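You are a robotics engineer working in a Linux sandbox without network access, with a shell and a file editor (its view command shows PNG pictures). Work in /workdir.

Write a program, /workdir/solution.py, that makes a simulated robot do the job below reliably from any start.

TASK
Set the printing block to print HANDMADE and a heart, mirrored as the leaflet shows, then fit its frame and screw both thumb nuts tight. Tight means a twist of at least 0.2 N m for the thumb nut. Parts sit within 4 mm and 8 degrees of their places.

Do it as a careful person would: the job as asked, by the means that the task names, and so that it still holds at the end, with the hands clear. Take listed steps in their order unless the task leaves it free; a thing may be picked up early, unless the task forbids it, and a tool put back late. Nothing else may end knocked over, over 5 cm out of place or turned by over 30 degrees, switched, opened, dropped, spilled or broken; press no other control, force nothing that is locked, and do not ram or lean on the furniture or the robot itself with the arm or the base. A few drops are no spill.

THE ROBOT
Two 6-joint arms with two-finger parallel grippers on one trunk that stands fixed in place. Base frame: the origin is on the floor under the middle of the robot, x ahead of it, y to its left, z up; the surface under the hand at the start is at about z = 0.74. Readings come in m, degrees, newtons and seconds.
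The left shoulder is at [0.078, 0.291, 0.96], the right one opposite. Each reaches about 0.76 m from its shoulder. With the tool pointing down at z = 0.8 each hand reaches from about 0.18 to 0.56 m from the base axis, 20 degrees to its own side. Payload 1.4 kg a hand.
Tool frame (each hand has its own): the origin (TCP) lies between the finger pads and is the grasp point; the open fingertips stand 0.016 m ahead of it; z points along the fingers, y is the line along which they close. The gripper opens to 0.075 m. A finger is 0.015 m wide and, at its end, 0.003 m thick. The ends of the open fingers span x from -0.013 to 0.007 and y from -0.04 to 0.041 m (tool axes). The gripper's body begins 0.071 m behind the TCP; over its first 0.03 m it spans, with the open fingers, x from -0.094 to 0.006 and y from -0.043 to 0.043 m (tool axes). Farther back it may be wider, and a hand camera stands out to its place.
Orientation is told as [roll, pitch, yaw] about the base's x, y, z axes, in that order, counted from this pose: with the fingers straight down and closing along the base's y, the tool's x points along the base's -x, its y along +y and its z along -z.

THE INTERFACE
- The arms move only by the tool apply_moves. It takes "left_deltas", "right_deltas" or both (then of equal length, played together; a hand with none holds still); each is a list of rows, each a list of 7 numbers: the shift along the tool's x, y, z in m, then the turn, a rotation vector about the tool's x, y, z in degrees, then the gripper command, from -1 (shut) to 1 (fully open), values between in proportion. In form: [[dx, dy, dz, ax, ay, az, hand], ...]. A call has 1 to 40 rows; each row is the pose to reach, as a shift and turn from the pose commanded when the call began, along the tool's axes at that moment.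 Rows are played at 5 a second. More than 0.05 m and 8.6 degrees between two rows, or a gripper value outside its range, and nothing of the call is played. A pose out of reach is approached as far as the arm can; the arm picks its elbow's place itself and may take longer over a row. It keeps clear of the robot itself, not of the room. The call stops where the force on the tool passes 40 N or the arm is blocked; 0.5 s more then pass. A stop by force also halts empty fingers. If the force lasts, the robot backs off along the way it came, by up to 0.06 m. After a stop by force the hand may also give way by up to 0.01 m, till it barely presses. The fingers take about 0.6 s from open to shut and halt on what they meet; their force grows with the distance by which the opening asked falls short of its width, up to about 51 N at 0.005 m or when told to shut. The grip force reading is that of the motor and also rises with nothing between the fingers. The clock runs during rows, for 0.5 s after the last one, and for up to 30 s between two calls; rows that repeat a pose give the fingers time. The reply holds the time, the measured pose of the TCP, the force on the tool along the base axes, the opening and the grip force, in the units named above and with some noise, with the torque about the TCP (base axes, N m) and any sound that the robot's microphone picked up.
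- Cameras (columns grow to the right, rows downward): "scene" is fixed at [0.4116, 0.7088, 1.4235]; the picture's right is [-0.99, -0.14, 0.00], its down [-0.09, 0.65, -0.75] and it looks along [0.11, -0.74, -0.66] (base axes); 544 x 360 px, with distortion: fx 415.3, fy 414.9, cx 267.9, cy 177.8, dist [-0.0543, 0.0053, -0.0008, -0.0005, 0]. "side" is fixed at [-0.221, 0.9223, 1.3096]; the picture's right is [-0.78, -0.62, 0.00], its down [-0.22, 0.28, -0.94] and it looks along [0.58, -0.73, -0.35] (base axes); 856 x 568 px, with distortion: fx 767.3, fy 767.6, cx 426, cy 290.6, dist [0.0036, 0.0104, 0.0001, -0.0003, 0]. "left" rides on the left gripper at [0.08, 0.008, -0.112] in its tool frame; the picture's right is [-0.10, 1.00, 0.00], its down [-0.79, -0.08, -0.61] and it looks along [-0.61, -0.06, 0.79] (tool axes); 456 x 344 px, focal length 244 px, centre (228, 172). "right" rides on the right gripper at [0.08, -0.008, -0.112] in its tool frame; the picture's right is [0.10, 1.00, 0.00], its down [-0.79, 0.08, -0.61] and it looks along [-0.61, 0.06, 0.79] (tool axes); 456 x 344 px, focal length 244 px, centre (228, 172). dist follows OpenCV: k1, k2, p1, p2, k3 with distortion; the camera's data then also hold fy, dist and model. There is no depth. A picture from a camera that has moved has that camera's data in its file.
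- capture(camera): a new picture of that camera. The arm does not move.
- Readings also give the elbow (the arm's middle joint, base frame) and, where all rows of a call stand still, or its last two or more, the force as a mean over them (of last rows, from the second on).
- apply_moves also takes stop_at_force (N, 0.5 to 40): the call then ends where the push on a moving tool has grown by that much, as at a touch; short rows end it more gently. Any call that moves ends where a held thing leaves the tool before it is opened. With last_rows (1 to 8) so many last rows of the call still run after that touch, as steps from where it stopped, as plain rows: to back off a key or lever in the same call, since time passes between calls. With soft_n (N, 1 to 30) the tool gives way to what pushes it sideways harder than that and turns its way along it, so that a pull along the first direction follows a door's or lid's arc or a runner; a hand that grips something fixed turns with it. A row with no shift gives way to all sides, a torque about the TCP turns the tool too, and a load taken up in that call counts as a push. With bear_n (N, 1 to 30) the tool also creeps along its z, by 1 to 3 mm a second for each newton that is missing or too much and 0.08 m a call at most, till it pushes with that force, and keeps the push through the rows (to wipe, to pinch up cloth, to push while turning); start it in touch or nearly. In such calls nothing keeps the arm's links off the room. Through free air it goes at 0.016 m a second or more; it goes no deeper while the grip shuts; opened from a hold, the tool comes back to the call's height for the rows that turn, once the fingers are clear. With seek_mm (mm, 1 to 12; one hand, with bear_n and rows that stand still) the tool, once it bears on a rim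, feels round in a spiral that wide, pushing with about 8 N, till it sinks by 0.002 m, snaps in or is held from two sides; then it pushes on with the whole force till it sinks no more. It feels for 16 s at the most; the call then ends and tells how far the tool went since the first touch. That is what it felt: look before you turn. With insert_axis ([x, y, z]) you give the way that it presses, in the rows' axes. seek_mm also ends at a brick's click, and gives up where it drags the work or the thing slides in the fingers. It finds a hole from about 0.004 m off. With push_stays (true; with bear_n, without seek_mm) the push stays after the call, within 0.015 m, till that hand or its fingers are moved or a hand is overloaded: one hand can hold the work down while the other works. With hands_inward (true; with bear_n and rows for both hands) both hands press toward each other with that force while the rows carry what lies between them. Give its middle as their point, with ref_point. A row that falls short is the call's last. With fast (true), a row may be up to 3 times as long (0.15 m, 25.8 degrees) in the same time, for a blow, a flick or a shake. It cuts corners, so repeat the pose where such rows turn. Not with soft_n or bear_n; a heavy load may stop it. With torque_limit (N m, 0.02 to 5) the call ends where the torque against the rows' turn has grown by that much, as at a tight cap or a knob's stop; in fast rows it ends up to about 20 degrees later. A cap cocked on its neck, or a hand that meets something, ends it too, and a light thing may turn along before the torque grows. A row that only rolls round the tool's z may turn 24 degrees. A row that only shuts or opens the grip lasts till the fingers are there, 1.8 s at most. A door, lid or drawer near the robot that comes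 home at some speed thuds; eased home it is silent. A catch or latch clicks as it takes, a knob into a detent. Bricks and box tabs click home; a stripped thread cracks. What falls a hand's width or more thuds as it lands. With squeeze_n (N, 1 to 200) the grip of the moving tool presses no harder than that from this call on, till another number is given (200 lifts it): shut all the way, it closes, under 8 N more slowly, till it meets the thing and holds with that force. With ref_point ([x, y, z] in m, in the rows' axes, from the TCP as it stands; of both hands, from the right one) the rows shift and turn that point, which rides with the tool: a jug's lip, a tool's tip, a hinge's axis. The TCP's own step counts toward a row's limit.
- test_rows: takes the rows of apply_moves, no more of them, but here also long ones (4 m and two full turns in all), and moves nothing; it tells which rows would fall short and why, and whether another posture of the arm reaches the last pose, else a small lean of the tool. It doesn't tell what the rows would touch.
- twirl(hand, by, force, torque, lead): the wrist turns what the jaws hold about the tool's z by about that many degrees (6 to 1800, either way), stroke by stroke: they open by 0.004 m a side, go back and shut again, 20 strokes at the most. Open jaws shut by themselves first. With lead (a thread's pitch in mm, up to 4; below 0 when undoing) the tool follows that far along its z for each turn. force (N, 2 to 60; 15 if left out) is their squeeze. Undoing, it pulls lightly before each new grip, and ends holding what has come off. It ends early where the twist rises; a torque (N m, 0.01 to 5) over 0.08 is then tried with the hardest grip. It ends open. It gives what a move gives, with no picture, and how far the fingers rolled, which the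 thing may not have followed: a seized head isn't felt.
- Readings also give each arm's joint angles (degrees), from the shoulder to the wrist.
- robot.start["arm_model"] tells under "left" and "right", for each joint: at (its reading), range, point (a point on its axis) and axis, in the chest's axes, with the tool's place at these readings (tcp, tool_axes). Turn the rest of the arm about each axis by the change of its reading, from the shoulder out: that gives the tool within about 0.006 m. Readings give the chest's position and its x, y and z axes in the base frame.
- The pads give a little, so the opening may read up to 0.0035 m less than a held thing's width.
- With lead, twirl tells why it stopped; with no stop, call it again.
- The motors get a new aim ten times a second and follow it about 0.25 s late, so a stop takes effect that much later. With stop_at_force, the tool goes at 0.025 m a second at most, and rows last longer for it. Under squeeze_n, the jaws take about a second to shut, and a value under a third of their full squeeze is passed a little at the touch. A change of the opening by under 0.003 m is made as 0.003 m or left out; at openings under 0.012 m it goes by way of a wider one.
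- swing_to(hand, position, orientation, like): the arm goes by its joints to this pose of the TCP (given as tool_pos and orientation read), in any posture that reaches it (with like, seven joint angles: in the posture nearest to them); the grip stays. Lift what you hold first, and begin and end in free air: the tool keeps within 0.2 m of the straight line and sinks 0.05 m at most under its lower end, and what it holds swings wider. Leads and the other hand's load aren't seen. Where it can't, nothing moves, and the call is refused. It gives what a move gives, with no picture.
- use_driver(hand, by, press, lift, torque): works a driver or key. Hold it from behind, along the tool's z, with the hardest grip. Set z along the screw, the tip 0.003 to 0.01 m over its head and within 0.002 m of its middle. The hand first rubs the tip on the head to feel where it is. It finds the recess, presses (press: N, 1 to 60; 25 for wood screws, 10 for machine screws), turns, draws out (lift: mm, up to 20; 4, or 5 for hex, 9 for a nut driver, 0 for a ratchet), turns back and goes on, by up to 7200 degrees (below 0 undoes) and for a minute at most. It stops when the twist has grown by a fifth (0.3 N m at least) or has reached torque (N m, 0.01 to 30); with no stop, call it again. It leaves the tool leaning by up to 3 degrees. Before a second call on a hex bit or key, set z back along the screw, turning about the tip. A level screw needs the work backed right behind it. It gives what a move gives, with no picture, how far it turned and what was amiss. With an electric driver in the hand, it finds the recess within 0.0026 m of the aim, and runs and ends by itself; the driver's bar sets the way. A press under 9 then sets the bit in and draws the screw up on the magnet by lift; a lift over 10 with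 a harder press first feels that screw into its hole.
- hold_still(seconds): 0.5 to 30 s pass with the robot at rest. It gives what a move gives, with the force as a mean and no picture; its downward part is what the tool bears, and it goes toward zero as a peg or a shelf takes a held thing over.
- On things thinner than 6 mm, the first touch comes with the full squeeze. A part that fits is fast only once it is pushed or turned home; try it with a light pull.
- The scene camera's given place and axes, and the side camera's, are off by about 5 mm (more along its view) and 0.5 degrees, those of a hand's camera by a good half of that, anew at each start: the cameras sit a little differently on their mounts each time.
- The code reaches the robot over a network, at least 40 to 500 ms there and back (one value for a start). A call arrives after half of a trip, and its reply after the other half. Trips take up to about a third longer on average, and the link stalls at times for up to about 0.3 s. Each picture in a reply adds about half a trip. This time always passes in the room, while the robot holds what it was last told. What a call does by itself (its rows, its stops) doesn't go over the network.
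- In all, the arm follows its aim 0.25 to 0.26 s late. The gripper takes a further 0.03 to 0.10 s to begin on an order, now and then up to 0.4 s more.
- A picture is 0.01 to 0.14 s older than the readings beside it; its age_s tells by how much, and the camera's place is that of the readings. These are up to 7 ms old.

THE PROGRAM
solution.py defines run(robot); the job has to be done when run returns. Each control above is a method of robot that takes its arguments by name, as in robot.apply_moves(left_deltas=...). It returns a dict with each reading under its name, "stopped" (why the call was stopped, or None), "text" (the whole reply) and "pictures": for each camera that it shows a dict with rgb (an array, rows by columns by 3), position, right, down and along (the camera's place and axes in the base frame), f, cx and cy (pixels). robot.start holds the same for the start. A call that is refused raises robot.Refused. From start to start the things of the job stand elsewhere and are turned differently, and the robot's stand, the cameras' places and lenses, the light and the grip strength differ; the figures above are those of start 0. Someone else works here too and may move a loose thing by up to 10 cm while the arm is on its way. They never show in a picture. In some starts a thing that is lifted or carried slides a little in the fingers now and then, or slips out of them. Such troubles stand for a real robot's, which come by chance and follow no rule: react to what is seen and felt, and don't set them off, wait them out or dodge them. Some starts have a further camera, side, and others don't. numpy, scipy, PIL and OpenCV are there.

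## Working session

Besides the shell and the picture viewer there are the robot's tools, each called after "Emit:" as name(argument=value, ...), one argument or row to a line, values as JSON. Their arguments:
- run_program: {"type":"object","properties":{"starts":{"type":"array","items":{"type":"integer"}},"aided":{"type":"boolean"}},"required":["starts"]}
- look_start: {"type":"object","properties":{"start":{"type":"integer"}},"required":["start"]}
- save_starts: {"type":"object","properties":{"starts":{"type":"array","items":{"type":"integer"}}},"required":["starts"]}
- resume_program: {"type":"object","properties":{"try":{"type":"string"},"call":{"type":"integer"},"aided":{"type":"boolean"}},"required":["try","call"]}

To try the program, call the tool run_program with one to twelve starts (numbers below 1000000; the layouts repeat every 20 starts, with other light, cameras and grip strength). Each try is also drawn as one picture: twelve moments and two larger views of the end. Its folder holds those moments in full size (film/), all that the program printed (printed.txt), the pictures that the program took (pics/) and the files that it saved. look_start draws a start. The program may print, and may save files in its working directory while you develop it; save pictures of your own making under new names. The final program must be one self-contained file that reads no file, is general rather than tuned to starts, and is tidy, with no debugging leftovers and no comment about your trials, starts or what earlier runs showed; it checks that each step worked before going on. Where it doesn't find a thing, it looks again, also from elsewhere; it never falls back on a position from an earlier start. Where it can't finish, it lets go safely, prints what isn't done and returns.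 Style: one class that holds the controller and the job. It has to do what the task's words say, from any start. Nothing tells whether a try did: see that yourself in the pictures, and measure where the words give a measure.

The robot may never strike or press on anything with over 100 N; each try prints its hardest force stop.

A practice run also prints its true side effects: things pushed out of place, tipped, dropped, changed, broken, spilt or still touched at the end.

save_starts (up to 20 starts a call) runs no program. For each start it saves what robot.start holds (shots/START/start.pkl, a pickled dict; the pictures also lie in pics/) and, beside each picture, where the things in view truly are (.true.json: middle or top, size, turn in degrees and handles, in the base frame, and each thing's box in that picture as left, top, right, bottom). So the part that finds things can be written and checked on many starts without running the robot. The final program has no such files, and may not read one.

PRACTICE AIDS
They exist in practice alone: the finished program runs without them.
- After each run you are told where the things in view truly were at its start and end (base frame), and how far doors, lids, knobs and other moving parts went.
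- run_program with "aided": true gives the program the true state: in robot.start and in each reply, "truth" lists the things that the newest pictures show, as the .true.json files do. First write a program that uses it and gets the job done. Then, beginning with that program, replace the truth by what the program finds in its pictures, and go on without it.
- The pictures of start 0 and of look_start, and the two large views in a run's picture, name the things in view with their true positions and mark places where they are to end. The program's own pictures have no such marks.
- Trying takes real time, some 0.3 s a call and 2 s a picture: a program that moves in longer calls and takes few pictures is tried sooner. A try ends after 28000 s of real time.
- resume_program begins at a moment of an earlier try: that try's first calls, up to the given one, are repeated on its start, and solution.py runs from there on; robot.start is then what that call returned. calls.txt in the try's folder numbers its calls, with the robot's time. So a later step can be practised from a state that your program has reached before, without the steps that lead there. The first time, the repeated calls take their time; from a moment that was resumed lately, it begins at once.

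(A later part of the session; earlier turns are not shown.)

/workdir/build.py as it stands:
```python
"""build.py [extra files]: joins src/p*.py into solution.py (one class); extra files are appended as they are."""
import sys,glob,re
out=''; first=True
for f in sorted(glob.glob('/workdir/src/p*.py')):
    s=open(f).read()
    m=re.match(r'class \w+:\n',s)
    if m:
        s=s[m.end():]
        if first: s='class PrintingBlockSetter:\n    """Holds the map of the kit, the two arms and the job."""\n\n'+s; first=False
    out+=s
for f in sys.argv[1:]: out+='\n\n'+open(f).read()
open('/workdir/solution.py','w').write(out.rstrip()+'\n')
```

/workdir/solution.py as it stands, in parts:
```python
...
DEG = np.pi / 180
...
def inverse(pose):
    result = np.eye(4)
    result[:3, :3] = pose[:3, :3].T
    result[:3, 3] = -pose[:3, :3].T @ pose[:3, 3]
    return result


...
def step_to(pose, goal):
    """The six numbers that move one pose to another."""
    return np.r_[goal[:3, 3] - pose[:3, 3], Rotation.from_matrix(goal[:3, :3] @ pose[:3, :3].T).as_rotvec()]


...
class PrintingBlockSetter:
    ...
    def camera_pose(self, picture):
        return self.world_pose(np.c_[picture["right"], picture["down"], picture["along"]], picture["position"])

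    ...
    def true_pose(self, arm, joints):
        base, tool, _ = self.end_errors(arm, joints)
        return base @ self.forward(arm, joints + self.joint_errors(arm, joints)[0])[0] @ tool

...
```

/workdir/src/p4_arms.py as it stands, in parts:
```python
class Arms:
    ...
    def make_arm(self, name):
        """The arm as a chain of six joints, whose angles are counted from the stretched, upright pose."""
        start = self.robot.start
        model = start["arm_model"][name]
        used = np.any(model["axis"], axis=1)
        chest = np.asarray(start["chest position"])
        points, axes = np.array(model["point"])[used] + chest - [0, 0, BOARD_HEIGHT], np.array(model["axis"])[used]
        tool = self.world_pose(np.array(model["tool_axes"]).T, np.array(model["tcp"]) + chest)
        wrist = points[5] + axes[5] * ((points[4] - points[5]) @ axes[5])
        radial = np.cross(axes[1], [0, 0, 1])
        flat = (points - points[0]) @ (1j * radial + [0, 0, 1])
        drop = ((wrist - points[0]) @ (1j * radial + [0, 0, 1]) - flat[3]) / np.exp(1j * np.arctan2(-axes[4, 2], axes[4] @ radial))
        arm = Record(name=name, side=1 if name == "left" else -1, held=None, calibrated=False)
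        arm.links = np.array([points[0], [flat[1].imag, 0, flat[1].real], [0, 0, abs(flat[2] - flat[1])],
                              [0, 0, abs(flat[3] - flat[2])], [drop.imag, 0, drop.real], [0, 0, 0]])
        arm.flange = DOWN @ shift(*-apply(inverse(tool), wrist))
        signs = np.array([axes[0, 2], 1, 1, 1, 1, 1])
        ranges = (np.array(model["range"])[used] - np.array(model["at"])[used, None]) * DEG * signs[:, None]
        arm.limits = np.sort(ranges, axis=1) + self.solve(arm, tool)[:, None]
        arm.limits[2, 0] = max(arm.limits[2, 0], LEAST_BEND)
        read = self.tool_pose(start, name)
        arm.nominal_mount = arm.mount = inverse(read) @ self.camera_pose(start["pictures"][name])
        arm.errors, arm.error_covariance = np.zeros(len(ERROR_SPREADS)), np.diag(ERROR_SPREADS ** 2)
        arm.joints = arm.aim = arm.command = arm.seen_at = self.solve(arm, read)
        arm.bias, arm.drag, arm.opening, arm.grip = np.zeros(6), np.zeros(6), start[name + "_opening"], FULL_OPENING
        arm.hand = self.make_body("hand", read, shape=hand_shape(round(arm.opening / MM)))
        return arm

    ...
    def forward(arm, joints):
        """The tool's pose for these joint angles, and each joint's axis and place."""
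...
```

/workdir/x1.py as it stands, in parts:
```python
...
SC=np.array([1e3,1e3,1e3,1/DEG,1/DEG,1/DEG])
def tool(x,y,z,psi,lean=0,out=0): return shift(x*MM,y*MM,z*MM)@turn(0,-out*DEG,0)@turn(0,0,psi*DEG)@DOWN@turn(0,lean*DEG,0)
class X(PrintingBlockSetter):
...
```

```bash
cd /workdir && python3 - <<'EOF'
s=open('src/p4_arms.py').read()
s=s.replace('''        radial = np.cross(axes[1], [0, 0, 1])
''','''        radial = np.cross(axes[1], [0, 0, 1])
        radial *= np.sign(radial @ (wrist - points[0]))
        across = np.cross([0, 0, 1], radial)
        signs = np.sign(np.sum(axes * [[0, 0, 1], across, across, across, radial, -tool[:3, 2]], axis=1))
        axes = axes * signs[:, None]
''').replace("        signs = np.array([axes[0, 2], 1, 1, 1, 1, 1])\n","")
open('src/p4_arms.py','w').write(s)
EOF
python3 build.py x1.py && python3 - <<'EOF'
import pickle,numpy as np
exec(open('/workdir/solution.py').read())
np.set_printoptions(precision=4,suppress=True,linewidth=200)
for n in (3,8,11):
    r=Record(start=pickle.load(open(f'/workdir/shots/{n}/start.pkl','rb'))); s=X(r)
    for a in s.arms: print(a.links[:,[0,2]].ravel(),a.flange[:3,3],(a.limits.T/DEG).round().ravel(),step_to(s.forward(a,a.joints)[0],a.hand.pose)*SC)
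EOF
```

```text
[ 0.0602  0.1712  0.02    0.0409  0.      0.264   0.      0.2523  0.     -0.074   0.      0.    ] [-0.044   0.     -0.1663] [-173.  -88.   12. -254.  -88. -118.  148.  118.  161.  -78.   88.  118.] [-0.  0.  0.  0.  0. -0.]
[ 0.0602  0.1712  0.02    0.0409  0.      0.264   0.      0.2522  0.     -0.0741  0.      0.    ] [-0.044  -0.     -0.1663] [-148.  -88.   12. -254.  -88. -118.  173.  118.  161.  -78.   88.  118.] [ 0.  0.  0.  0.  0. -0.]
[ 0.0601  0.1712  0.02    0.0409  0.      0.264   0.      0.2523 -0.     -0.0741  0.      0.    ] [-0.044  -0.0001 -0.1663] [-173.  -88.   12. -254.  -88. -118.  148.  118.  161.  -78.   88.  118.] [ 0.  0. -0.  0. -0. -0.]
[ 0.0601  0.1712  0.02    0.0409  0.      0.264   0.      0.2522  0.     -0.0741  0.      0.    ] [-0.044   0.     -0.1663] [-148.  -88.   12. -254.  -88. -118.  173.  118.  161.  -78.   88.  118.] [ 0.  0.  0. -0. -0. -0.]
[ 0.0601  0.1712  0.02    0.0409  0.      0.264   0.      0.2523 -0.     -0.074   0.      0.    ] [-0.044  -0.     -0.1662] [-173.  -88.   12. -254.  -88. -118.  148.  118.  161.  -78.   88.  118.] [-0. -0. -0.  0.  0.  0.]
[ 0.0601  0.1712  0.02    0.0409  0.      0.264   0.      0.2522 -0.     -0.074   0.      0.    ] [-0.044  -0.     -0.1663] [-148.  -88.   12. -254.  -88. -118.  173.  118.  161.  -78.   88.  118.] [ 0.  0. -0. -0. -0. -0.]
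```

Emit:
run_program(
  starts=[3,8],
  aided=true,
)

```text
start 3: the program ran to its end; ended at 231 s after 148 calls; force stops 0; side effects: none; picture: runs/007_start3/film.png
truly, at the start (base frame, m): type holder middle [0.474, 0.006, 0.768], turned -88.0 degrees; letter h block middle [0.559, -0.176, 0.766], turned -82.0 degrees; letter a block middle [0.476, 0.252, 0.766], turned -86.0 degrees; letter n block middle [0.548, 0.194, 0.766], turned -91.0 degrees; letter d block middle [0.408, 0.19, 0.766], turned -84.0 degrees; letter m block middle [0.489, -0.178, 0.766], turned -92.0 degrees; letter a block middle [0.491, -0.238, 0.766], turned -85.0 degrees; letter d block middle [0.561, -0.236, 0.766], turned 89.0 degrees; letter e block middle [0.419, -0.18, 0.766], turned 95.0 degrees; heart block middle [0.478, 0.192, 0.766], turned 92.0 degrees; locking frame middle [0.608, 0.01, 0.763], turned -88.0 degrees; thumb nut middle [0.399, 0.048, 0.754], turned -88.0 degrees; thumb nut middle [0.402, -0.04, 0.754], turned -88.0 degrees; letter t block middle [0.407, 0.25, 0.766], turned -94.0 degrees; letter l block middle [0.546, 0.254, 0.766], turned -83.0 degrees; letter k block middle [0.421, -0.24, 0.766], turned -88.0 degrees
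truly, at the end (base frame, m): type holder middle [0.474, 0.006, 0.768], turned -88.0 degrees; letter h block middle [0.559, -0.176, 0.766], turned -82.0 degrees; letter a block middle [0.476, 0.252, 0.766], turned -86.0 degrees; letter n block middle [0.548, 0.194, 0.766], turned -91.0 degrees; letter d block middle [0.408, 0.19, 0.766], turned -84.0 degrees; letter m block middle [0.489, -0.178, 0.766], turned -92.0 degrees; letter a block middle [0.491, -0.238, 0.766], turned -85.0 degrees; letter d block middle [0.561, -0.236, 0.766], turned 89.0 degrees; letter e block middle [0.419, -0.18, 0.766], turned 95.0 degrees; heart block middle [0.478, 0.192, 0.766], turned 92.0 degrees; locking frame middle [0.608, 0.01, 0.763], turned -88.0 degrees; thumb nut middle [0.399, 0.048, 0.754], turned -88.0 degrees; thumb nut middle [0.402, -0.04, 0.754], turned -88.0 degrees; printing project board middle [0.519, 0.008, 0.751], turned -88.0 degrees; letter k block middle [0.421, -0.24, 0.766], turned -88.0 degrees; letter t block middle [0.407, 0.25, 0.766], turned -94.0 degrees
ame None [134.74   0.03  12.     0.     0.     0.11]
cradle None [134.44  -0.84   0.     0.     0.    -0.21]
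nut None [-73.19  43.88   0.01   0.     0.    -6.75]
nut None [-73.63 -44.29   0.01   0.     0.    -1.75]
block A [ 10.6  246.08   0.     0.     0.     1.85]
block T [-59.93 246.27   0.     0.     0.    -5.58]
block N [ 80.56 186.04   0.     0.     0.    -4.01]
block D [-59.89 186.05   0.     0.     0.     3.84]
block heart [ 10.28 186.21   0.     0.    -0.   179.92]
block L [ 80.94 246.05   0.     0.     0.     4.92]
block K [ -59.73 -245.64    0.      0.      0.     -0.11]
block A [  10.23 -245.66    0.      0.      0.      2.87]
block E [ -59.87 -185.53    0.     -0.      0.   -176.91]
block H [  80.79 -185.21    0.      0.      0.      6.22]
block M [  10.15 -185.34    0.      0.      0.     -3.87]
block D [  80.49 -245.51    0.      0.     -0.    177.42]
look 6 c left True 333 0.89 inn [ 2.89  1.97 -0.47  0.28 -0.3   0.68] 0.87s []
look 7 jit left True 329 0.88 inn [-0.57  2.15  0.28 -0.2   0.02  0.11] 0.07s []
look 8 jit left True 352 0.83 inn [-2.32 -0.4   0.4  -0.09  0.14 -0.09] 0.07s []
comp 10 rms [1.02 1.21 1.16 0.18 0.29 0.12 0.08 0.23 0.36 0.3  0.12 0.13] bias [ 0.07  0.13 -0.06  0.07  0.    0.07]
look 9 jit left True 324 0.91 inn [ 0.01  3.34 -0.36 -0.03  0.18  0.27] 0.07s []
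look 10 jit left True 312 0.88 inn [-1.18  1.72 -1.3  -0.05  0.3   0.03] 0.07s []
comp 2 rms [0.64 0.55 0.7  0.11 0.14 0.13 0.07 0.17 0.3  0.27 0.12 0.18] bias [-0.    0.13  0.03  0.04 -0.31  0.09]
look 11 jit left True 317 0.88 inn [-0.77  1.41  0.72 -0.19  0.13  0.05] 0.07s []
look 12 jit left True 320 0.91 inn [-0.95  1.42  0.22 -0.04  0.07  0.08] 0.06s []
comp 0.7 rms [0.89 0.94 0.9  0.2  0.21 0.22 0.07 0.15 0.28 0.18 0.17 0.21] bias [-0.01  0.18 -0.29  0.27  0.49  0.66]
none 10 rms [2.01 1.47 2.86 0.46 0.66 0.23 0.11 0.44 0.45 0.7  0.19 0.32] bias [ 0.03  0.06  0.36 -0.43 -0.28 -0.1 ]
none 2 rms [1.02 1.13 1.71 0.22 0.3  0.18 0.08 0.24 0.39 0.39 0.05 0.2 ] bias [ 0.05  0.44 -0.18 -0.06 -0.19 -0.15]
none 0.7 rms [1.24 0.79 1.52 0.19 0.29 0.1  0.02 0.23 0.47 0.35 0.04 0.09] bias [-0.01  0.25  0.05  0.07 -0.04  0.03]
half 10 rms [0.86 0.68 1.21 0.17 0.28 0.21 0.07 0.25 0.43 0.46 0.14 0.25] bias [ 0.1   0.28 -0.33  0.45  0.04 -0.24]
half 2 rms [0.9  0.85 1.2  0.17 0.22 0.08 0.07 0.18 0.3  0.24 0.07 0.11] bias [ 0.   -0.06  0.39 -0.5  -0.14 -0.06]
half 0.7 rms [1.51 1.07 1.4  0.27 0.36 0.24 0.05 0.19 0.37 0.4  0.07 0.27] bias [ 0.07 -0.05 -0.03  0.13  0.2  -0.28]

start 8: the program ran to its end; ended at 195 s after 147 calls; force stops 0; side effects: none; picture: runs/007_start8/film.png
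truly, at the start (base frame, m): type holder middle [0.488, 0.079, 0.768], turned -88.0 degrees; letter h block middle [0.575, -0.103, 0.766], turned -82.0 degrees; letter a block middle [0.488, 0.324, 0.766], turned -86.0 degrees; letter n block middle [0.56, 0.267, 0.766], turned -91.0 degrees; letter d block middle [0.42, 0.261, 0.766], turned -84.0 degrees; letter m block middle [0.505, -0.106, 0.766], turned -92.0 degrees; letter a block middle [0.508, -0.166, 0.766], turned -85.0 degrees; letter d block middle [0.578, -0.163, 0.766], turned 89.0 degrees; letter e block middle [0.436, -0.109, 0.766], turned 95.0 degrees; heart block middle [0.49, 0.264, 0.766], turned 92.0 degrees; locking frame middle [0.623, 0.084, 0.763], turned -88.0 degrees; thumb nut middle [0.413, 0.119, 0.754], turned -88.0 degrees; thumb nut middle [0.417, 0.032, 0.754], turned -88.0 degrees; letter t block middle [0.418, 0.321, 0.766], turned -94.0 degrees; letter k block middle [0.438, -0.169, 0.766], turned -88.0 degrees; letter l block middle [0.558, 0.327, 0.766], turned -83.0 degrees
truly, at the end (base frame, m): type holder middle [0.488, 0.079, 0.768], turned -88.0 degrees; letter h block middle [0.575, -0.103, 0.766], turned -82.0 degrees; letter a block middle [0.488, 0.324, 0.766], turned -86.0 degrees; letter n block middle [0.56, 0.267, 0.766], turned -91.0 degrees; letter d block middle [0.42, 0.261, 0.766], turned -84.0 degrees; letter m block middle [0.505, -0.106, 0.766], turned -92.0 degrees; letter a block middle [0.508, -0.166, 0.766], turned -85.0 degrees; letter d block middle [0.578, -0.163, 0.766], turned 89.0 degrees; letter e block middle [0.436, -0.109, 0.766], turned 95.0 degrees; heart block middle [0.49, 0.264, 0.766], turned 92.0 degrees; locking frame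 middle [0.623, 0.084, 0.763], turned -88.0 degrees; thumb nut middle [0.413, 0.119, 0.754], turned -88.0 degrees; thumb nut middle [0.417, 0.032, 0.754], turned -88.0 degrees; printing project board middle [0.533, 0.08, 0.751], turned -88.0 degrees; letter t block middle [0.418, 0.321, 0.766], turned -94.0 degrees; letter k block middle [0.438, -0.169, 0.766], turned -88.0 degrees
ne [134.15  -1.16  12.    -0.     0.    -0.05]
cradle None [134.55   4.21  -0.    -0.     0.    -0.4 ]
nut None [-73.99  44.12   0.01  -0.     0.    -7.9 ]
nut None [-74.08 -44.23   0.01  -0.     0.    -2.9 ]
block A [ 10.06 246.14  -0.    -0.     0.     2.06]
block T [-60.3  246.3   -0.    -0.     0.    -5.69]
block N [ 80.1  185.61  -0.    -0.     0.    -2.79]
block heart [ 10.27 186.63   0.     0.     0.   178.56]
block D [-60.52 185.74  -0.    -0.     0.     3.47]
block L [ 80.25 245.92  -0.    -0.     0.     5.12]
block None [   9.86 -246.12   -0.     -0.      0.      2.23]
block K [ -60.84 -246.48   -0.     -0.      0.      0.7 ]
block E [ -60.75 -185.98   -0.     -0.     -0.   -176.84]
block None [   9.95 -185.4    -0.     -0.      0.     -6.31]
block H [  79.84 -185.8    -0.     -0.      0.      6.42]
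block D [  79.96 -246.18   -0.      0.      0.    178.11]
look 6 c left True 306 0.82 inn [-1.1   1.59 -1.26  0.72 -0.16  0.31] 0.76s []
look 7 jit left True 320 0.85 inn [-0.84  1.37  0.09 -0.04  0.   -0.1 ] 0.07s []
look 8 jit left True 339 0.82 inn [-2.11 -0.38  0.06  0.06  0.04 -0.21] 0.07s []
comp 10 rms [0.69 0.78 1.06 0.14 0.18 0.11 0.08 0.18 0.45 0.42 0.1  0.12] bias [ 0.01  0.02 -0.   -0.14  0.12  0.03]
look 9 jit left True 311 0.84 inn [-0.4   3.49 -0.33  0.01 -0.03  0.19] 0.06s []
look 10 jit left True 291 0.83 inn [-2.06  0.64 -1.21  0.08  0.2  -0.16] 0.20s []
comp 2 rms [0.97 0.79 0.7  0.2  0.27 0.19 0.08 0.23 0.38 0.32 0.18 0.21] bias [-0.13  0.33 -0.45  0.15 -0.13  0.16]
look 11 jit left True 310 0.84 inn [-1.36  0.61  0.22  0.04  0.06 -0.12] 0.06s []
look 12 jit left True 312 0.83 inn [-0.22  0.72  0.99 -0.08 -0.11 -0.02] 0.07s []
comp 0.7 rms [1.29 0.64 1.23 0.16 0.36 0.24 0.06 0.14 0.31 0.43 0.09 0.26] bias [-0.1   0.23 -0.21  0.07  0.03  0.04]
none 10 rms [2.01 0.77 2.93 0.27 0.59 0.44 0.09 0.37 0.29 0.43 0.16 0.51] bias [-0.12  0.07 -0.29 -0.05  0.18 -0.12]
none 2 rms [0.94 0.84 1.35 0.1  0.25 0.17 0.1  0.23 0.23 0.24 0.05 0.19] bias [-0.11  0.59 -0.57  0.33  0.09  0.39]
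none 0.7 rms [1.04 0.51 1.08 0.09 0.19 0.05 0.05 0.12 0.35 0.25 0.04 0.05] bias [-0.12  0.06 -0.43  0.03  0.08  0.5 ]
half 10 rms [0.7  0.79 1.29 0.14 0.26 0.17 0.07 0.22 0.33 0.32 0.1  0.21] bias [ 0.01  0.47 -0.71  0.49  0.19  0.18]
half 2 rms [1.01 0.58 1.05 0.12 0.2  0.08 0.07 0.28 0.38 0.27 0.05 0.11] bias [-0.04  0.35 -0.37  0.07  0.01  0.11]
half 0.7 rms [0.86 0.61 1.26 0.09 0.22 0.13 0.07 0.19 0.26 0.17 0.05 0.12] bias [-0.02  0.04 -0.03  0.04 -0.22  0.09]
```

```bash
cd /workdir
head -24 runs/007_start8/printed.txt | tail -20| cut -c1-200 | grep -v "^\[\|^ \["; cat > t8.py <<'EOF'
exec(open('solution.py').read())
np.set_printoptions(precision=2,suppress=True,linewidth=200)
V=object.__new__(X)
for run in ('007_start3','007_start8'):
    L=[pickle.loads(x) for x in pickle.load(open(f'runs/{run}/log.pkl','rb'))]
    for e in L[6:]:
        a=e['arm']; read=V.camera_pose(e['pic'])@inverse(a.nominal_mount); H=e['bodies'][1].pose
        print(step_to(read,a.hand.pose)*SC,'model',step_to(V.true_pose(a,a.joints),a.hand.pose)*SC,'holder',H[:2,3]*1e3,'drag',a.drag,e['pic']['age_s'])
    print(a.errors[:12]/DEG,a.errors[12:].reshape(3,6)*SC)
EOF
python3 t8.py
```

```text
look 0 survey left True 238 0.96 inn [-9.42 14.85  1.67  1.43 -1.35  1.13] 0.88s []
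look 1 survey left True 289 0.93 inn [ 0.64  1.16 -5.6   0.06  0.12 -0.1 ] 0.31s []
look 2 survey left True 191 0.88 inn [ 0.98  0.16 -1.24 -0.29  0.07  0.03] 0.71s []
mount True [-1.02 -2.4  -4.48 -0.    0.    0.  ]
[ -9.8    8.02 -11.17   4.4    2.35   1.49] model [-0.01 -0.02 -0.03  0.    0.   -0.  ] holder [461.27   5.06] drag [-1.  1. -1. -1. -1. -1.] 0.035
[ -9.21   8.34 -11.35   4.34   2.27   1.5 ] model [ 0.  0.  0.  0. -0.  0.] holder [461.28   5.11] drag [-1.  1. -1.  1.  1.  1.] 0.029
[-10.79   6.19 -11.17   4.32   2.44   1.3 ] model [ 0.   -0.01  0.   -0.   -0.    0.  ] holder [461.41   5.17] drag [ 1.  1. -1. -1. -1. -1.] 0.043
[ -9.25   8.43 -11.11   4.35   2.29   1.5 ] model [ 0.01  0.   -0.    0.    0.   -0.  ] holder [461.29   5.14] drag [-1.  1. -1.  1.  1.  1.] 0.03
[ -9.47   8.66 -12.81   4.48   2.42   1.52] model [ 0.01 -0.01 -0.01 -0.    0.   -0.  ] holder [461.34   5.14] drag [-1.   -1.   -1.    1.   -0.22  1.  ] 0.051
[ -9.63   8.32 -12.24   4.4    2.45   1.48] model [ 0. -0.  0. -0. -0.  0.] holder [461.41   5.12] drag [-0.43 -1.    1.   -1.   -0.3   0.36] 0.052
[ -9.71   8.46 -11.94   4.44   2.44   1.48] model [ 0.  0. -0.  0.  0. -0.] holder [461.33   5.08] drag [-1.    0.06  1.   -1.    1.    1.  ] 0.045
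[-0.35 -0.28  0.57  2.56  2.1   1.1   0.    0.16  0.27 -0.17  2.46  0.02] [[ 3.97 -4.05 -0.41  0.09 -0.41 -0.18]
 [ 0.43  0.43  0.1  -0.03 -0.07 -0.05]
 [ 0.45  0.28  0.57 -0.05  0.07 -0.22]]
[-7.98 15.78 -2.96  1.66 -1.21  1.76] model [-0.06 -0.09  0.03  0.   -0.   -0.  ] holder [479.11  95.75] drag [-1.  1. -1. -1. -1. -1.] 0.029
[-7.56 15.63 -3.2   1.63 -1.21  1.7 ] model [-0.    0.   -0.01 -0.    0.   -0.  ] holder [479.12  95.71] drag [-1.  1. -1.  1.  1.  1.] 0.036
[-8.71 13.89 -2.82  1.67 -1.16  1.46] model [ 0.01  0.02 -0.01 -0.    0.    0.  ] holder [479.15  95.85] drag [ 1.  1. -1.  1. -1. -1.] 0.034
[-7.62 15.93 -3.33  1.67 -1.3   1.65] model [ 0.   -0.01  0.02  0.   -0.   -0.  ] holder [479.08  95.74] drag [-1.  1. -1.  1.  1.  1.] 0.039
[-8.5  15.03 -4.19  1.73 -1.1   1.55] model [ 0.02  0.01  0.02 -0.    0.    0.  ] holder [479.14  95.8 ] drag [-1.   -1.   -1.    1.   -0.41  1.  ] 0.03
[-9.06 14.47 -3.89  1.71 -1.06  1.49] model [ 0.  0. -0. -0.  0.  0.] holder [479.13  95.82] drag [ 0.05 -1.    1.   -1.   -0.45 -0.02] 0.044
[-8.99 14.24 -3.57  1.67 -1.13  1.53] model [-0.   -0.   -0.01 -0.    0.   -0.  ] holder [479.16  95.8 ] drag [-0.61  0.05  1.   -1.    0.15  0.71] 0.025
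[-0.02 -0.48 -0.5  -1.51  1.67  0.85  0.    0.4   0.14  0.04  1.31 -0.  ] [[-12.9    9.26   3.74  -0.12  -0.51   0.3 ]
 [ -0.02   0.39   0.15  -0.04   0.07  -0.05]
 [ -0.59  -0.73   1.08  -0.03   0.08  -0.04]]
```

```bash
cd /workdir && ls && wc -l src/*.py *.py
```

```text
build.py
crop.py
dev.py
ex2.py
ex3.py
exlib.py
fake.py
kin.py
mont.py
pics
runs
shots
solution.py
src
start0
t1.py
t2.py
t3.py
t4.py
t5.py
t6.py
t7.py
t8.py
tmp
x1.py
    20 src/p0_head.py
   214 src/p1_geom.py
   178 src/p2_vision.py
   147 src/p3_search.py
   186 src/p4_arms.py
   131 src/p5_look.py
    12 build.py
    10 crop.py
    21 dev.py
    27 ex2.py
    30 ex3.py
    38 exlib.py
    86 fake.py
    38 kin.py
    10 mont.py
   919 solution.py
    18 t1.py
    40 t2.py
    34 t3.py
    16 t4.py
    23 t5.py
    23 t6.py
    20 t7.py
     9 t8.py
    42 x1.py
  2292 total
```

```bash
cd /workdir && cat src/p0_head.py src/p1_geom.py
```

```text
"""Sets the printing block: nine type blocks, the locking frame and two thumb nuts.

An edge model of the kit is fitted to every picture, so each grip and each insertion is aimed
from what is seen, and the arms' own errors are learned on the way. Poses are 4x4 matrices.
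The world frame is the base frame raised to the top of the project board.
"""
from functools import lru_cache
from itertools import product
from types import SimpleNamespace as Record

import cv2
import numpy as np
from scipy.linalg import block_diag
from scipy.ndimage import gaussian_filter1d
from scipy.spatial import ConvexHull
from scipy.spatial.transform import Rotation

MM = 0.001
DEG = np.pi / 180
GAMMA = 2.2

# Materials and how they look beside the board: log brightness, log(red / green), log(green / blue).
TABLE, BOARD, WALNUT, BEECH, PAD, METAL, BRASS, STEEL, FINGER, HOLE, CRADLE, NAVY, RED = range(13)
LOOKS = np.array([[0.55, 0.10, -0.09], [0.0, 0.0, 0.0], [-0.55, 0.45, 0.14], [-0.2, 0.32, 0.32], [0.5, 0.13, -0.02],
                  [0.55, 0.10, -0.09], [-0.15, 0.31, 0.68], [0.25, 0.12, -0.08], [-0.65, 0.11, -0.08],
                  [-1.3, 0.15, 0.1], [-0.85, 0.0, 0.0], [-0.8, 0.05, -0.45], [-0.2, 1.3, -0.1]])
LOOK_WIDTHS = np.array([0.4, 0.06, 0.08])
MAIN_MATERIAL = {"board": BOARD, "holder": WALNUT, "frame": METAL, "block": BEECH, "nut": BRASS}
CRADLE_TOP, HOLDER_TOP = 12 * MM, 24 * MM
ALSO_SHOWS = {BOARD: [CRADLE], CRADLE: [BOARD], PAD: [TABLE, NAVY, RED], METAL: [PAD], TABLE: [PAD, FINGER]}

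# The raised type as seen from above with its top up: strokes in mm, to the right and up.
GLYPHS = {"H": [[(-4.1, -7), (-4.1, 7)], [(4.1, -7), (4.1, 7)], [(-4, 0), (4, 0)]],
          "A": [[(-4.8, -7), (0, 6.7), (4.8, -7)], [(-3, -2.4), (3, -2.4)]],
          "N": [[(-4, 6.7), (-4, -6.7), (4, 6.7), (4, -6.7)]],
          "D": [[(4, 6.2), (0, 6.2), (-3.3, 4), (-4.4, 0), (-3.3, -4), (0, -6.2), (4, -6.2), (4, 6.2)]],
          "M": [[(-5, -7), (-5, 6.7), (0, -2), (5, 6.7), (5, -7)]],
          "E": [[(-4.4, 6.2), (3.7, 6.2), (3.7, -6.2), (-4.4, -6.2)], [(3.7, 0), (-3, 0)]],
          "K": [[(4, 7), (4, -7)], [(-4, 6.3), (2, 0.5), (-4, -6.5)]],
          "L": [[(4, 7), (4, -6.2), (-4.4, -6.2)]],
          "T": [[(-5.3, 6.2), (5.3, 6.2)], [(0, 6.2), (0, -7)]],
          "heart": [[(0, -5.2), (-5.2, 1.6), (-4.6, 4), (-2.6, 4.7), (0, 3.6), (2.6, 4.7), (4.6, 4), (5.2, 1.6), (0, -5.2)]]}
SAME_UPSIDE_DOWN = "H", "N"

G = dict(hx=29.85, hy=128, hz=24, sx=12.6, sy=73, sz=11.8, ty=110, tr=3, tz=39,
         fx=12, fy=7.75, fz=12, mx=8.9, my=7.75, mz=32.8, px=8.6, py=7.55, pz=33.8,
         ax=21.85, ay=126, az=5.6, wx=9.8, wy=73.6, orr=3.6, nr=12.2, nz=12, nh=3.5,
         bx=148.8, by=319.2, bz=8)


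def shift(x=0.0, y=0.0, z=0.0):
    pose = np.eye(4)
    pose[:3, 3] = x, y, z
    return pose


def turn(x=0.0, y=0.0, z=0.0):
    pose = np.eye(4)
    pose[:3, :3] = cv2.Rodrigues(np.array([x, y, z], float))[0]
    return pose


def inverse(pose):
    result = np.eye(4)
    result[:3, :3] = pose[:3, :3].T
    result[:3, 3] = -pose[:3, :3].T @ pose[:3, 3]
    return result


def moved(pose, step):
    """The pose shifted, and turned about its own origin, by six numbers in the parent's axes."""
    result = turn(*step[3:]) @ pose
    result[:3, 3] = pose[:3, 3] + step[:3]
    return result


def step_to(pose, goal):
    """The six numbers that move one pose to another."""
    return np.r_[goal[:3, 3] - pose[:3, 3], Rotation.from_matrix(goal[:3, :3] @ pose[:3, :3].T).as_rotvec()]


def apply(pose, points):
    return np.asarray(points) @ pose[:3, :3].T + pose[:3, 3]


def yaw_of(pose):
    return np.arctan2(pose[1, 0] - pose[0, 1], pose[0, 0] + pose[1, 1])


def wrap(angle):
    return (angle + np.pi) % (2 * np.pi) - np.pi


def spread(x, y, z, roll, pitch, yaw):
    """A covariance from spreads in mm and degrees."""
    return np.diag(np.square([x * MM, y * MM, z * MM, roll * DEG, pitch * DEG, yaw * DEG]) + 1e-12)


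def grid(*axes):
    return np.stack(np.meshgrid(*axes), -1).reshape(-1, len(axes))


DOWN = turn(0, np.pi, 0)
BOARD_HEIGHT, FULL_OPENING = 0.748, 0.075
LEAST_BEND = 12 * DEG
FRICTION = np.array([0.06, 0.3, 0.12, 0.45, 0.45, 0.5]) * DEG
HAND_WEIGHT_AT = np.array([-0.04, 0, -0.11, 1])

# An arm's errors: joint offsets, joint flex per N m, its base, its camera's mount, and play that changes as it moves.
OFFSETS, FLEX, BASE, MOUNT, PLAY = (slice(k, k + 6) for k in range(0, 30, 6))
ERROR_SPREADS = np.r_[np.array([1, 1.5, 1.5, 2.5, 2, 2]) * DEG, np.array([0.1, 0.3, 0.5, 1.5, 2, 1]) * DEG,
                      [8 * MM] * 3, [0.5 * DEG] * 3, [1 * MM] * 3, [0.3 * DEG] * 3, [0.9 * MM] * 3, [0.25 * DEG] * 3]
FADING = np.array([15, 15, 25, 30, 30, 60]) * DEG


class Trouble(Exception):
    """A step did not go as planned."""


def box(x0, x1, y0, y1, z0, z1):
    return grid([x0, x1], [y0, y1], [z0, z1]).astype(float)


def ring(x, y, radius, z, count=16):
    angles = np.arange(count) * 2 * np.pi / count
    return np.c_[x + radius * np.cos(angles), y + radius * np.sin(angles), np.full(count, z)]


def drum(x, y, radius, z0, z1):
    return np.vstack([ring(x, y, radius, z0), ring(x, y, radius, z1)])


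def corners(half_x, half_y, z):
    return np.array([[-half_x, -half_y, z], [half_x, -half_y, z], [half_x, half_y, z], [-half_x, half_y, z]], float)


def loop(points):
    return list(zip(points, np.roll(points, -1, axis=0)))


def oblong(half_x, half_y, z):
    return loop(corners(half_x, half_y, z))


def circle(x, y, radius, z, count=16):
    return loop(ring(x, y, radius / np.cos(np.pi / count), z, count))


def posts(half_x, half_y, z0, z1):
    return list(zip(corners(half_x, half_y, z0), corners(half_x, half_y, z1)))


def walls(outer_x, outer_y, inner_x, inner_y, z0, z1):
    return [box(-outer_x, -inner_x, -outer_y, outer_y, z0, z1), box(inner_x, outer_x, -outer_y, outer_y, z0, z1),
            box(-outer_x, outer_x, -outer_y, -inner_y, z0, z1), box(-outer_x, outer_x, inner_y, outer_y, z0, z1)]


def make_shape(solids, edges=(), piece=8.0):
    """A rigid shape from convex solids (corners in mm, material) and the edges that show on it."""
    parts, faces = [], {}
    for points, material in solids:
        planes = np.unique(ConvexHull(points * MM).equations.round(7), axis=0)
        flat = len(planes) == 6 and material not in (PAD, FINGER)
        keys = [(material, *plane.round(5)) if flat else (material, material == BRASS and abs(plane[2]) > 0.99)
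                for plane in planes]
        parts.append(Record(planes=planes, material=material, corners=points * MM,
                            faces=np.array([faces.setdefault(key, len(faces)) for key in keys])))
    pieces = []
    for start, end in edges:
        cuts = np.linspace(start, end, max(1, round(np.linalg.norm(end - start) / piece)) + 1)
        pieces += zip(cuts[:-1], cuts[1:])
    points = np.vstack([part.corners for part in parts])
    low, high = points.min(0), points.max(0)
    return Record(parts=parts, pieces=np.array(pieces).reshape(-1, 2, 3) * MM, corners=points,
                  middle=(low + high) / 2, radius=np.linalg.norm(high - low) / 2)


def make_shapes(g):
    g = Record(**g)
    shapes = {}
    shapes["board"] = make_shape([(box(-g.bx, g.bx, -g.by, g.by, -0.01, 0), BOARD)], oblong(g.bx, g.by, 0), 20)
    shapes["cradle"] = make_shape([(box(-32, 32, y - 5, y + 5, 0, 11.9), CRADLE) for y in (-70, 70)])
    shapes["holder"] = make_shape(
        [(b, WALNUT) for b in walls(g.hx, g.hy, g.sx, g.sy, 0, g.hz) + [box(-g.hx, g.hx, -g.hy, g.hy, 0, g.sz)]]
        + [(drum(0, y, g.tr, g.hz, g.tz), STEEL) for y in (-g.ty, g.ty)],
        oblong(g.hx, g.hy, g.hz) + oblong(g.hx, g.hy, 0) + posts(g.hx, g.hy, 0, g.hz)
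        + oblong(g.sx, g.sy, g.hz) + oblong(g.sx, g.sy, g.sz), 8.3)
    shapes["block"] = make_shape(
        [(box(-g.fx, g.fx, -g.fy, g.fy, 0, g.fz), BEECH), (box(-g.mx, g.mx, -g.my, g.my, g.fz, g.mz), BEECH),
         (box(-g.px, g.px, -g.py, g.py, g.mz, g.pz), PAD)],
        oblong(g.fx, g.fy, 0) + oblong(g.fx, g.fy, g.fz) + posts(g.fx, g.fy, 0, g.fz)
        + posts(g.mx, g.my, g.fz, g.mz) + oblong(g.px, g.py, g.mz) + oblong(g.px, g.py, g.pz), 5.7)
    shapes["frame"] = make_shape(
        [(b, METAL) for b in walls(g.ax, g.ay, g.wx, g.wy, 0, g.az)]
        + [(drum(0, y, g.orr, g.az - 1, g.az + 0.01), HOLE) for y in (-g.ty, g.ty)],
        oblong(g.ax, g.ay, g.az) + oblong(g.ax, g.ay, 0) + oblong(g.wx, g.wy, g.az)
        + circle(0, g.ty, g.orr, g.az, 8) + circle(0, -g.ty, g.orr, g.az, 8), 8.3)
    shapes["nut"] = make_shape(
        [(drum(0, 0, g.nr, 0, g.nz), BRASS), (drum(0, 0, g.nh, -0.01, g.nz + 0.01), HOLE)],
        circle(0, 0, g.nr, g.nz) + circle(0, 0, g.nr, 0) + circle(0, 0, g.nh, g.nz, 8))
    return shapes


SHAPES = make_shapes(G)

# A finger in slices along the tool's z (mm): z, front x, back x, thickness at the front and at the back.
FINGER_SLICES = np.array([[16, 4, 1, 2, 2], [13, 6, -2, 2.3, 2], [10, 6, -6, 2.6, 2], [5, 6, -10, 3.3, 2],
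                          [0, 6, -13, 4.0, 2], [-12, 6, -24.5, 6.2, 3], [-23.5, 6, -35, 9.6, 5],
                          [-52.6, 6, -62, 21.7, 16], [-72, 6, -80, 25, 22]])


@lru_cache(maxsize=None)
def hand_shape(opening_mm, outlined=False):
    """The fingers at this opening, the palm and the camera, in the tool frame."""
    solids, edges = [(box(-94, 8, -64, 64, -110, -60), FINGER)], []
    for side in (-1, 1):
        slices = [(np.array([[front, 0, z], [front, thick, z], [back, thin, z], [back, 0, z]]) + [0, opening_mm / 2, 0]) * [1, side, 1]
                  for z, front, back, thick, thin in FINGER_SLICES]
        solids += [(np.vstack(pair), FINGER) for pair in zip(slices[:-1], slices[1:])]
        edges += [(a[k], b[k]) for a, b in zip(slices[1:6], slices[2:7]) for k in (1, 3)]
    return make_shape(solids, edges if outlined else (), 4.0)


@lru_cache(maxsize=None)
def glyph_image(letter):
    """The letter's ink over the pad, at 2 pixels a mm."""
    image = np.zeros((128, 112), np.float32)
    strokes = [np.round(np.array(stroke) * [8, -8] + [55.5, 63.5]).astype(np.int32) for stroke in GLYPHS[letter]]
    cv2.polylines(image, strokes, False, 1.0, 18)
    if letter == "heart":
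        cv2.fillPoly(image, strokes, 1.0)
    return cv2.GaussianBlur(cv2.resize(image, (28, 32), interpolation=cv2.INTER_AREA), (0, 0), 1.0)
```

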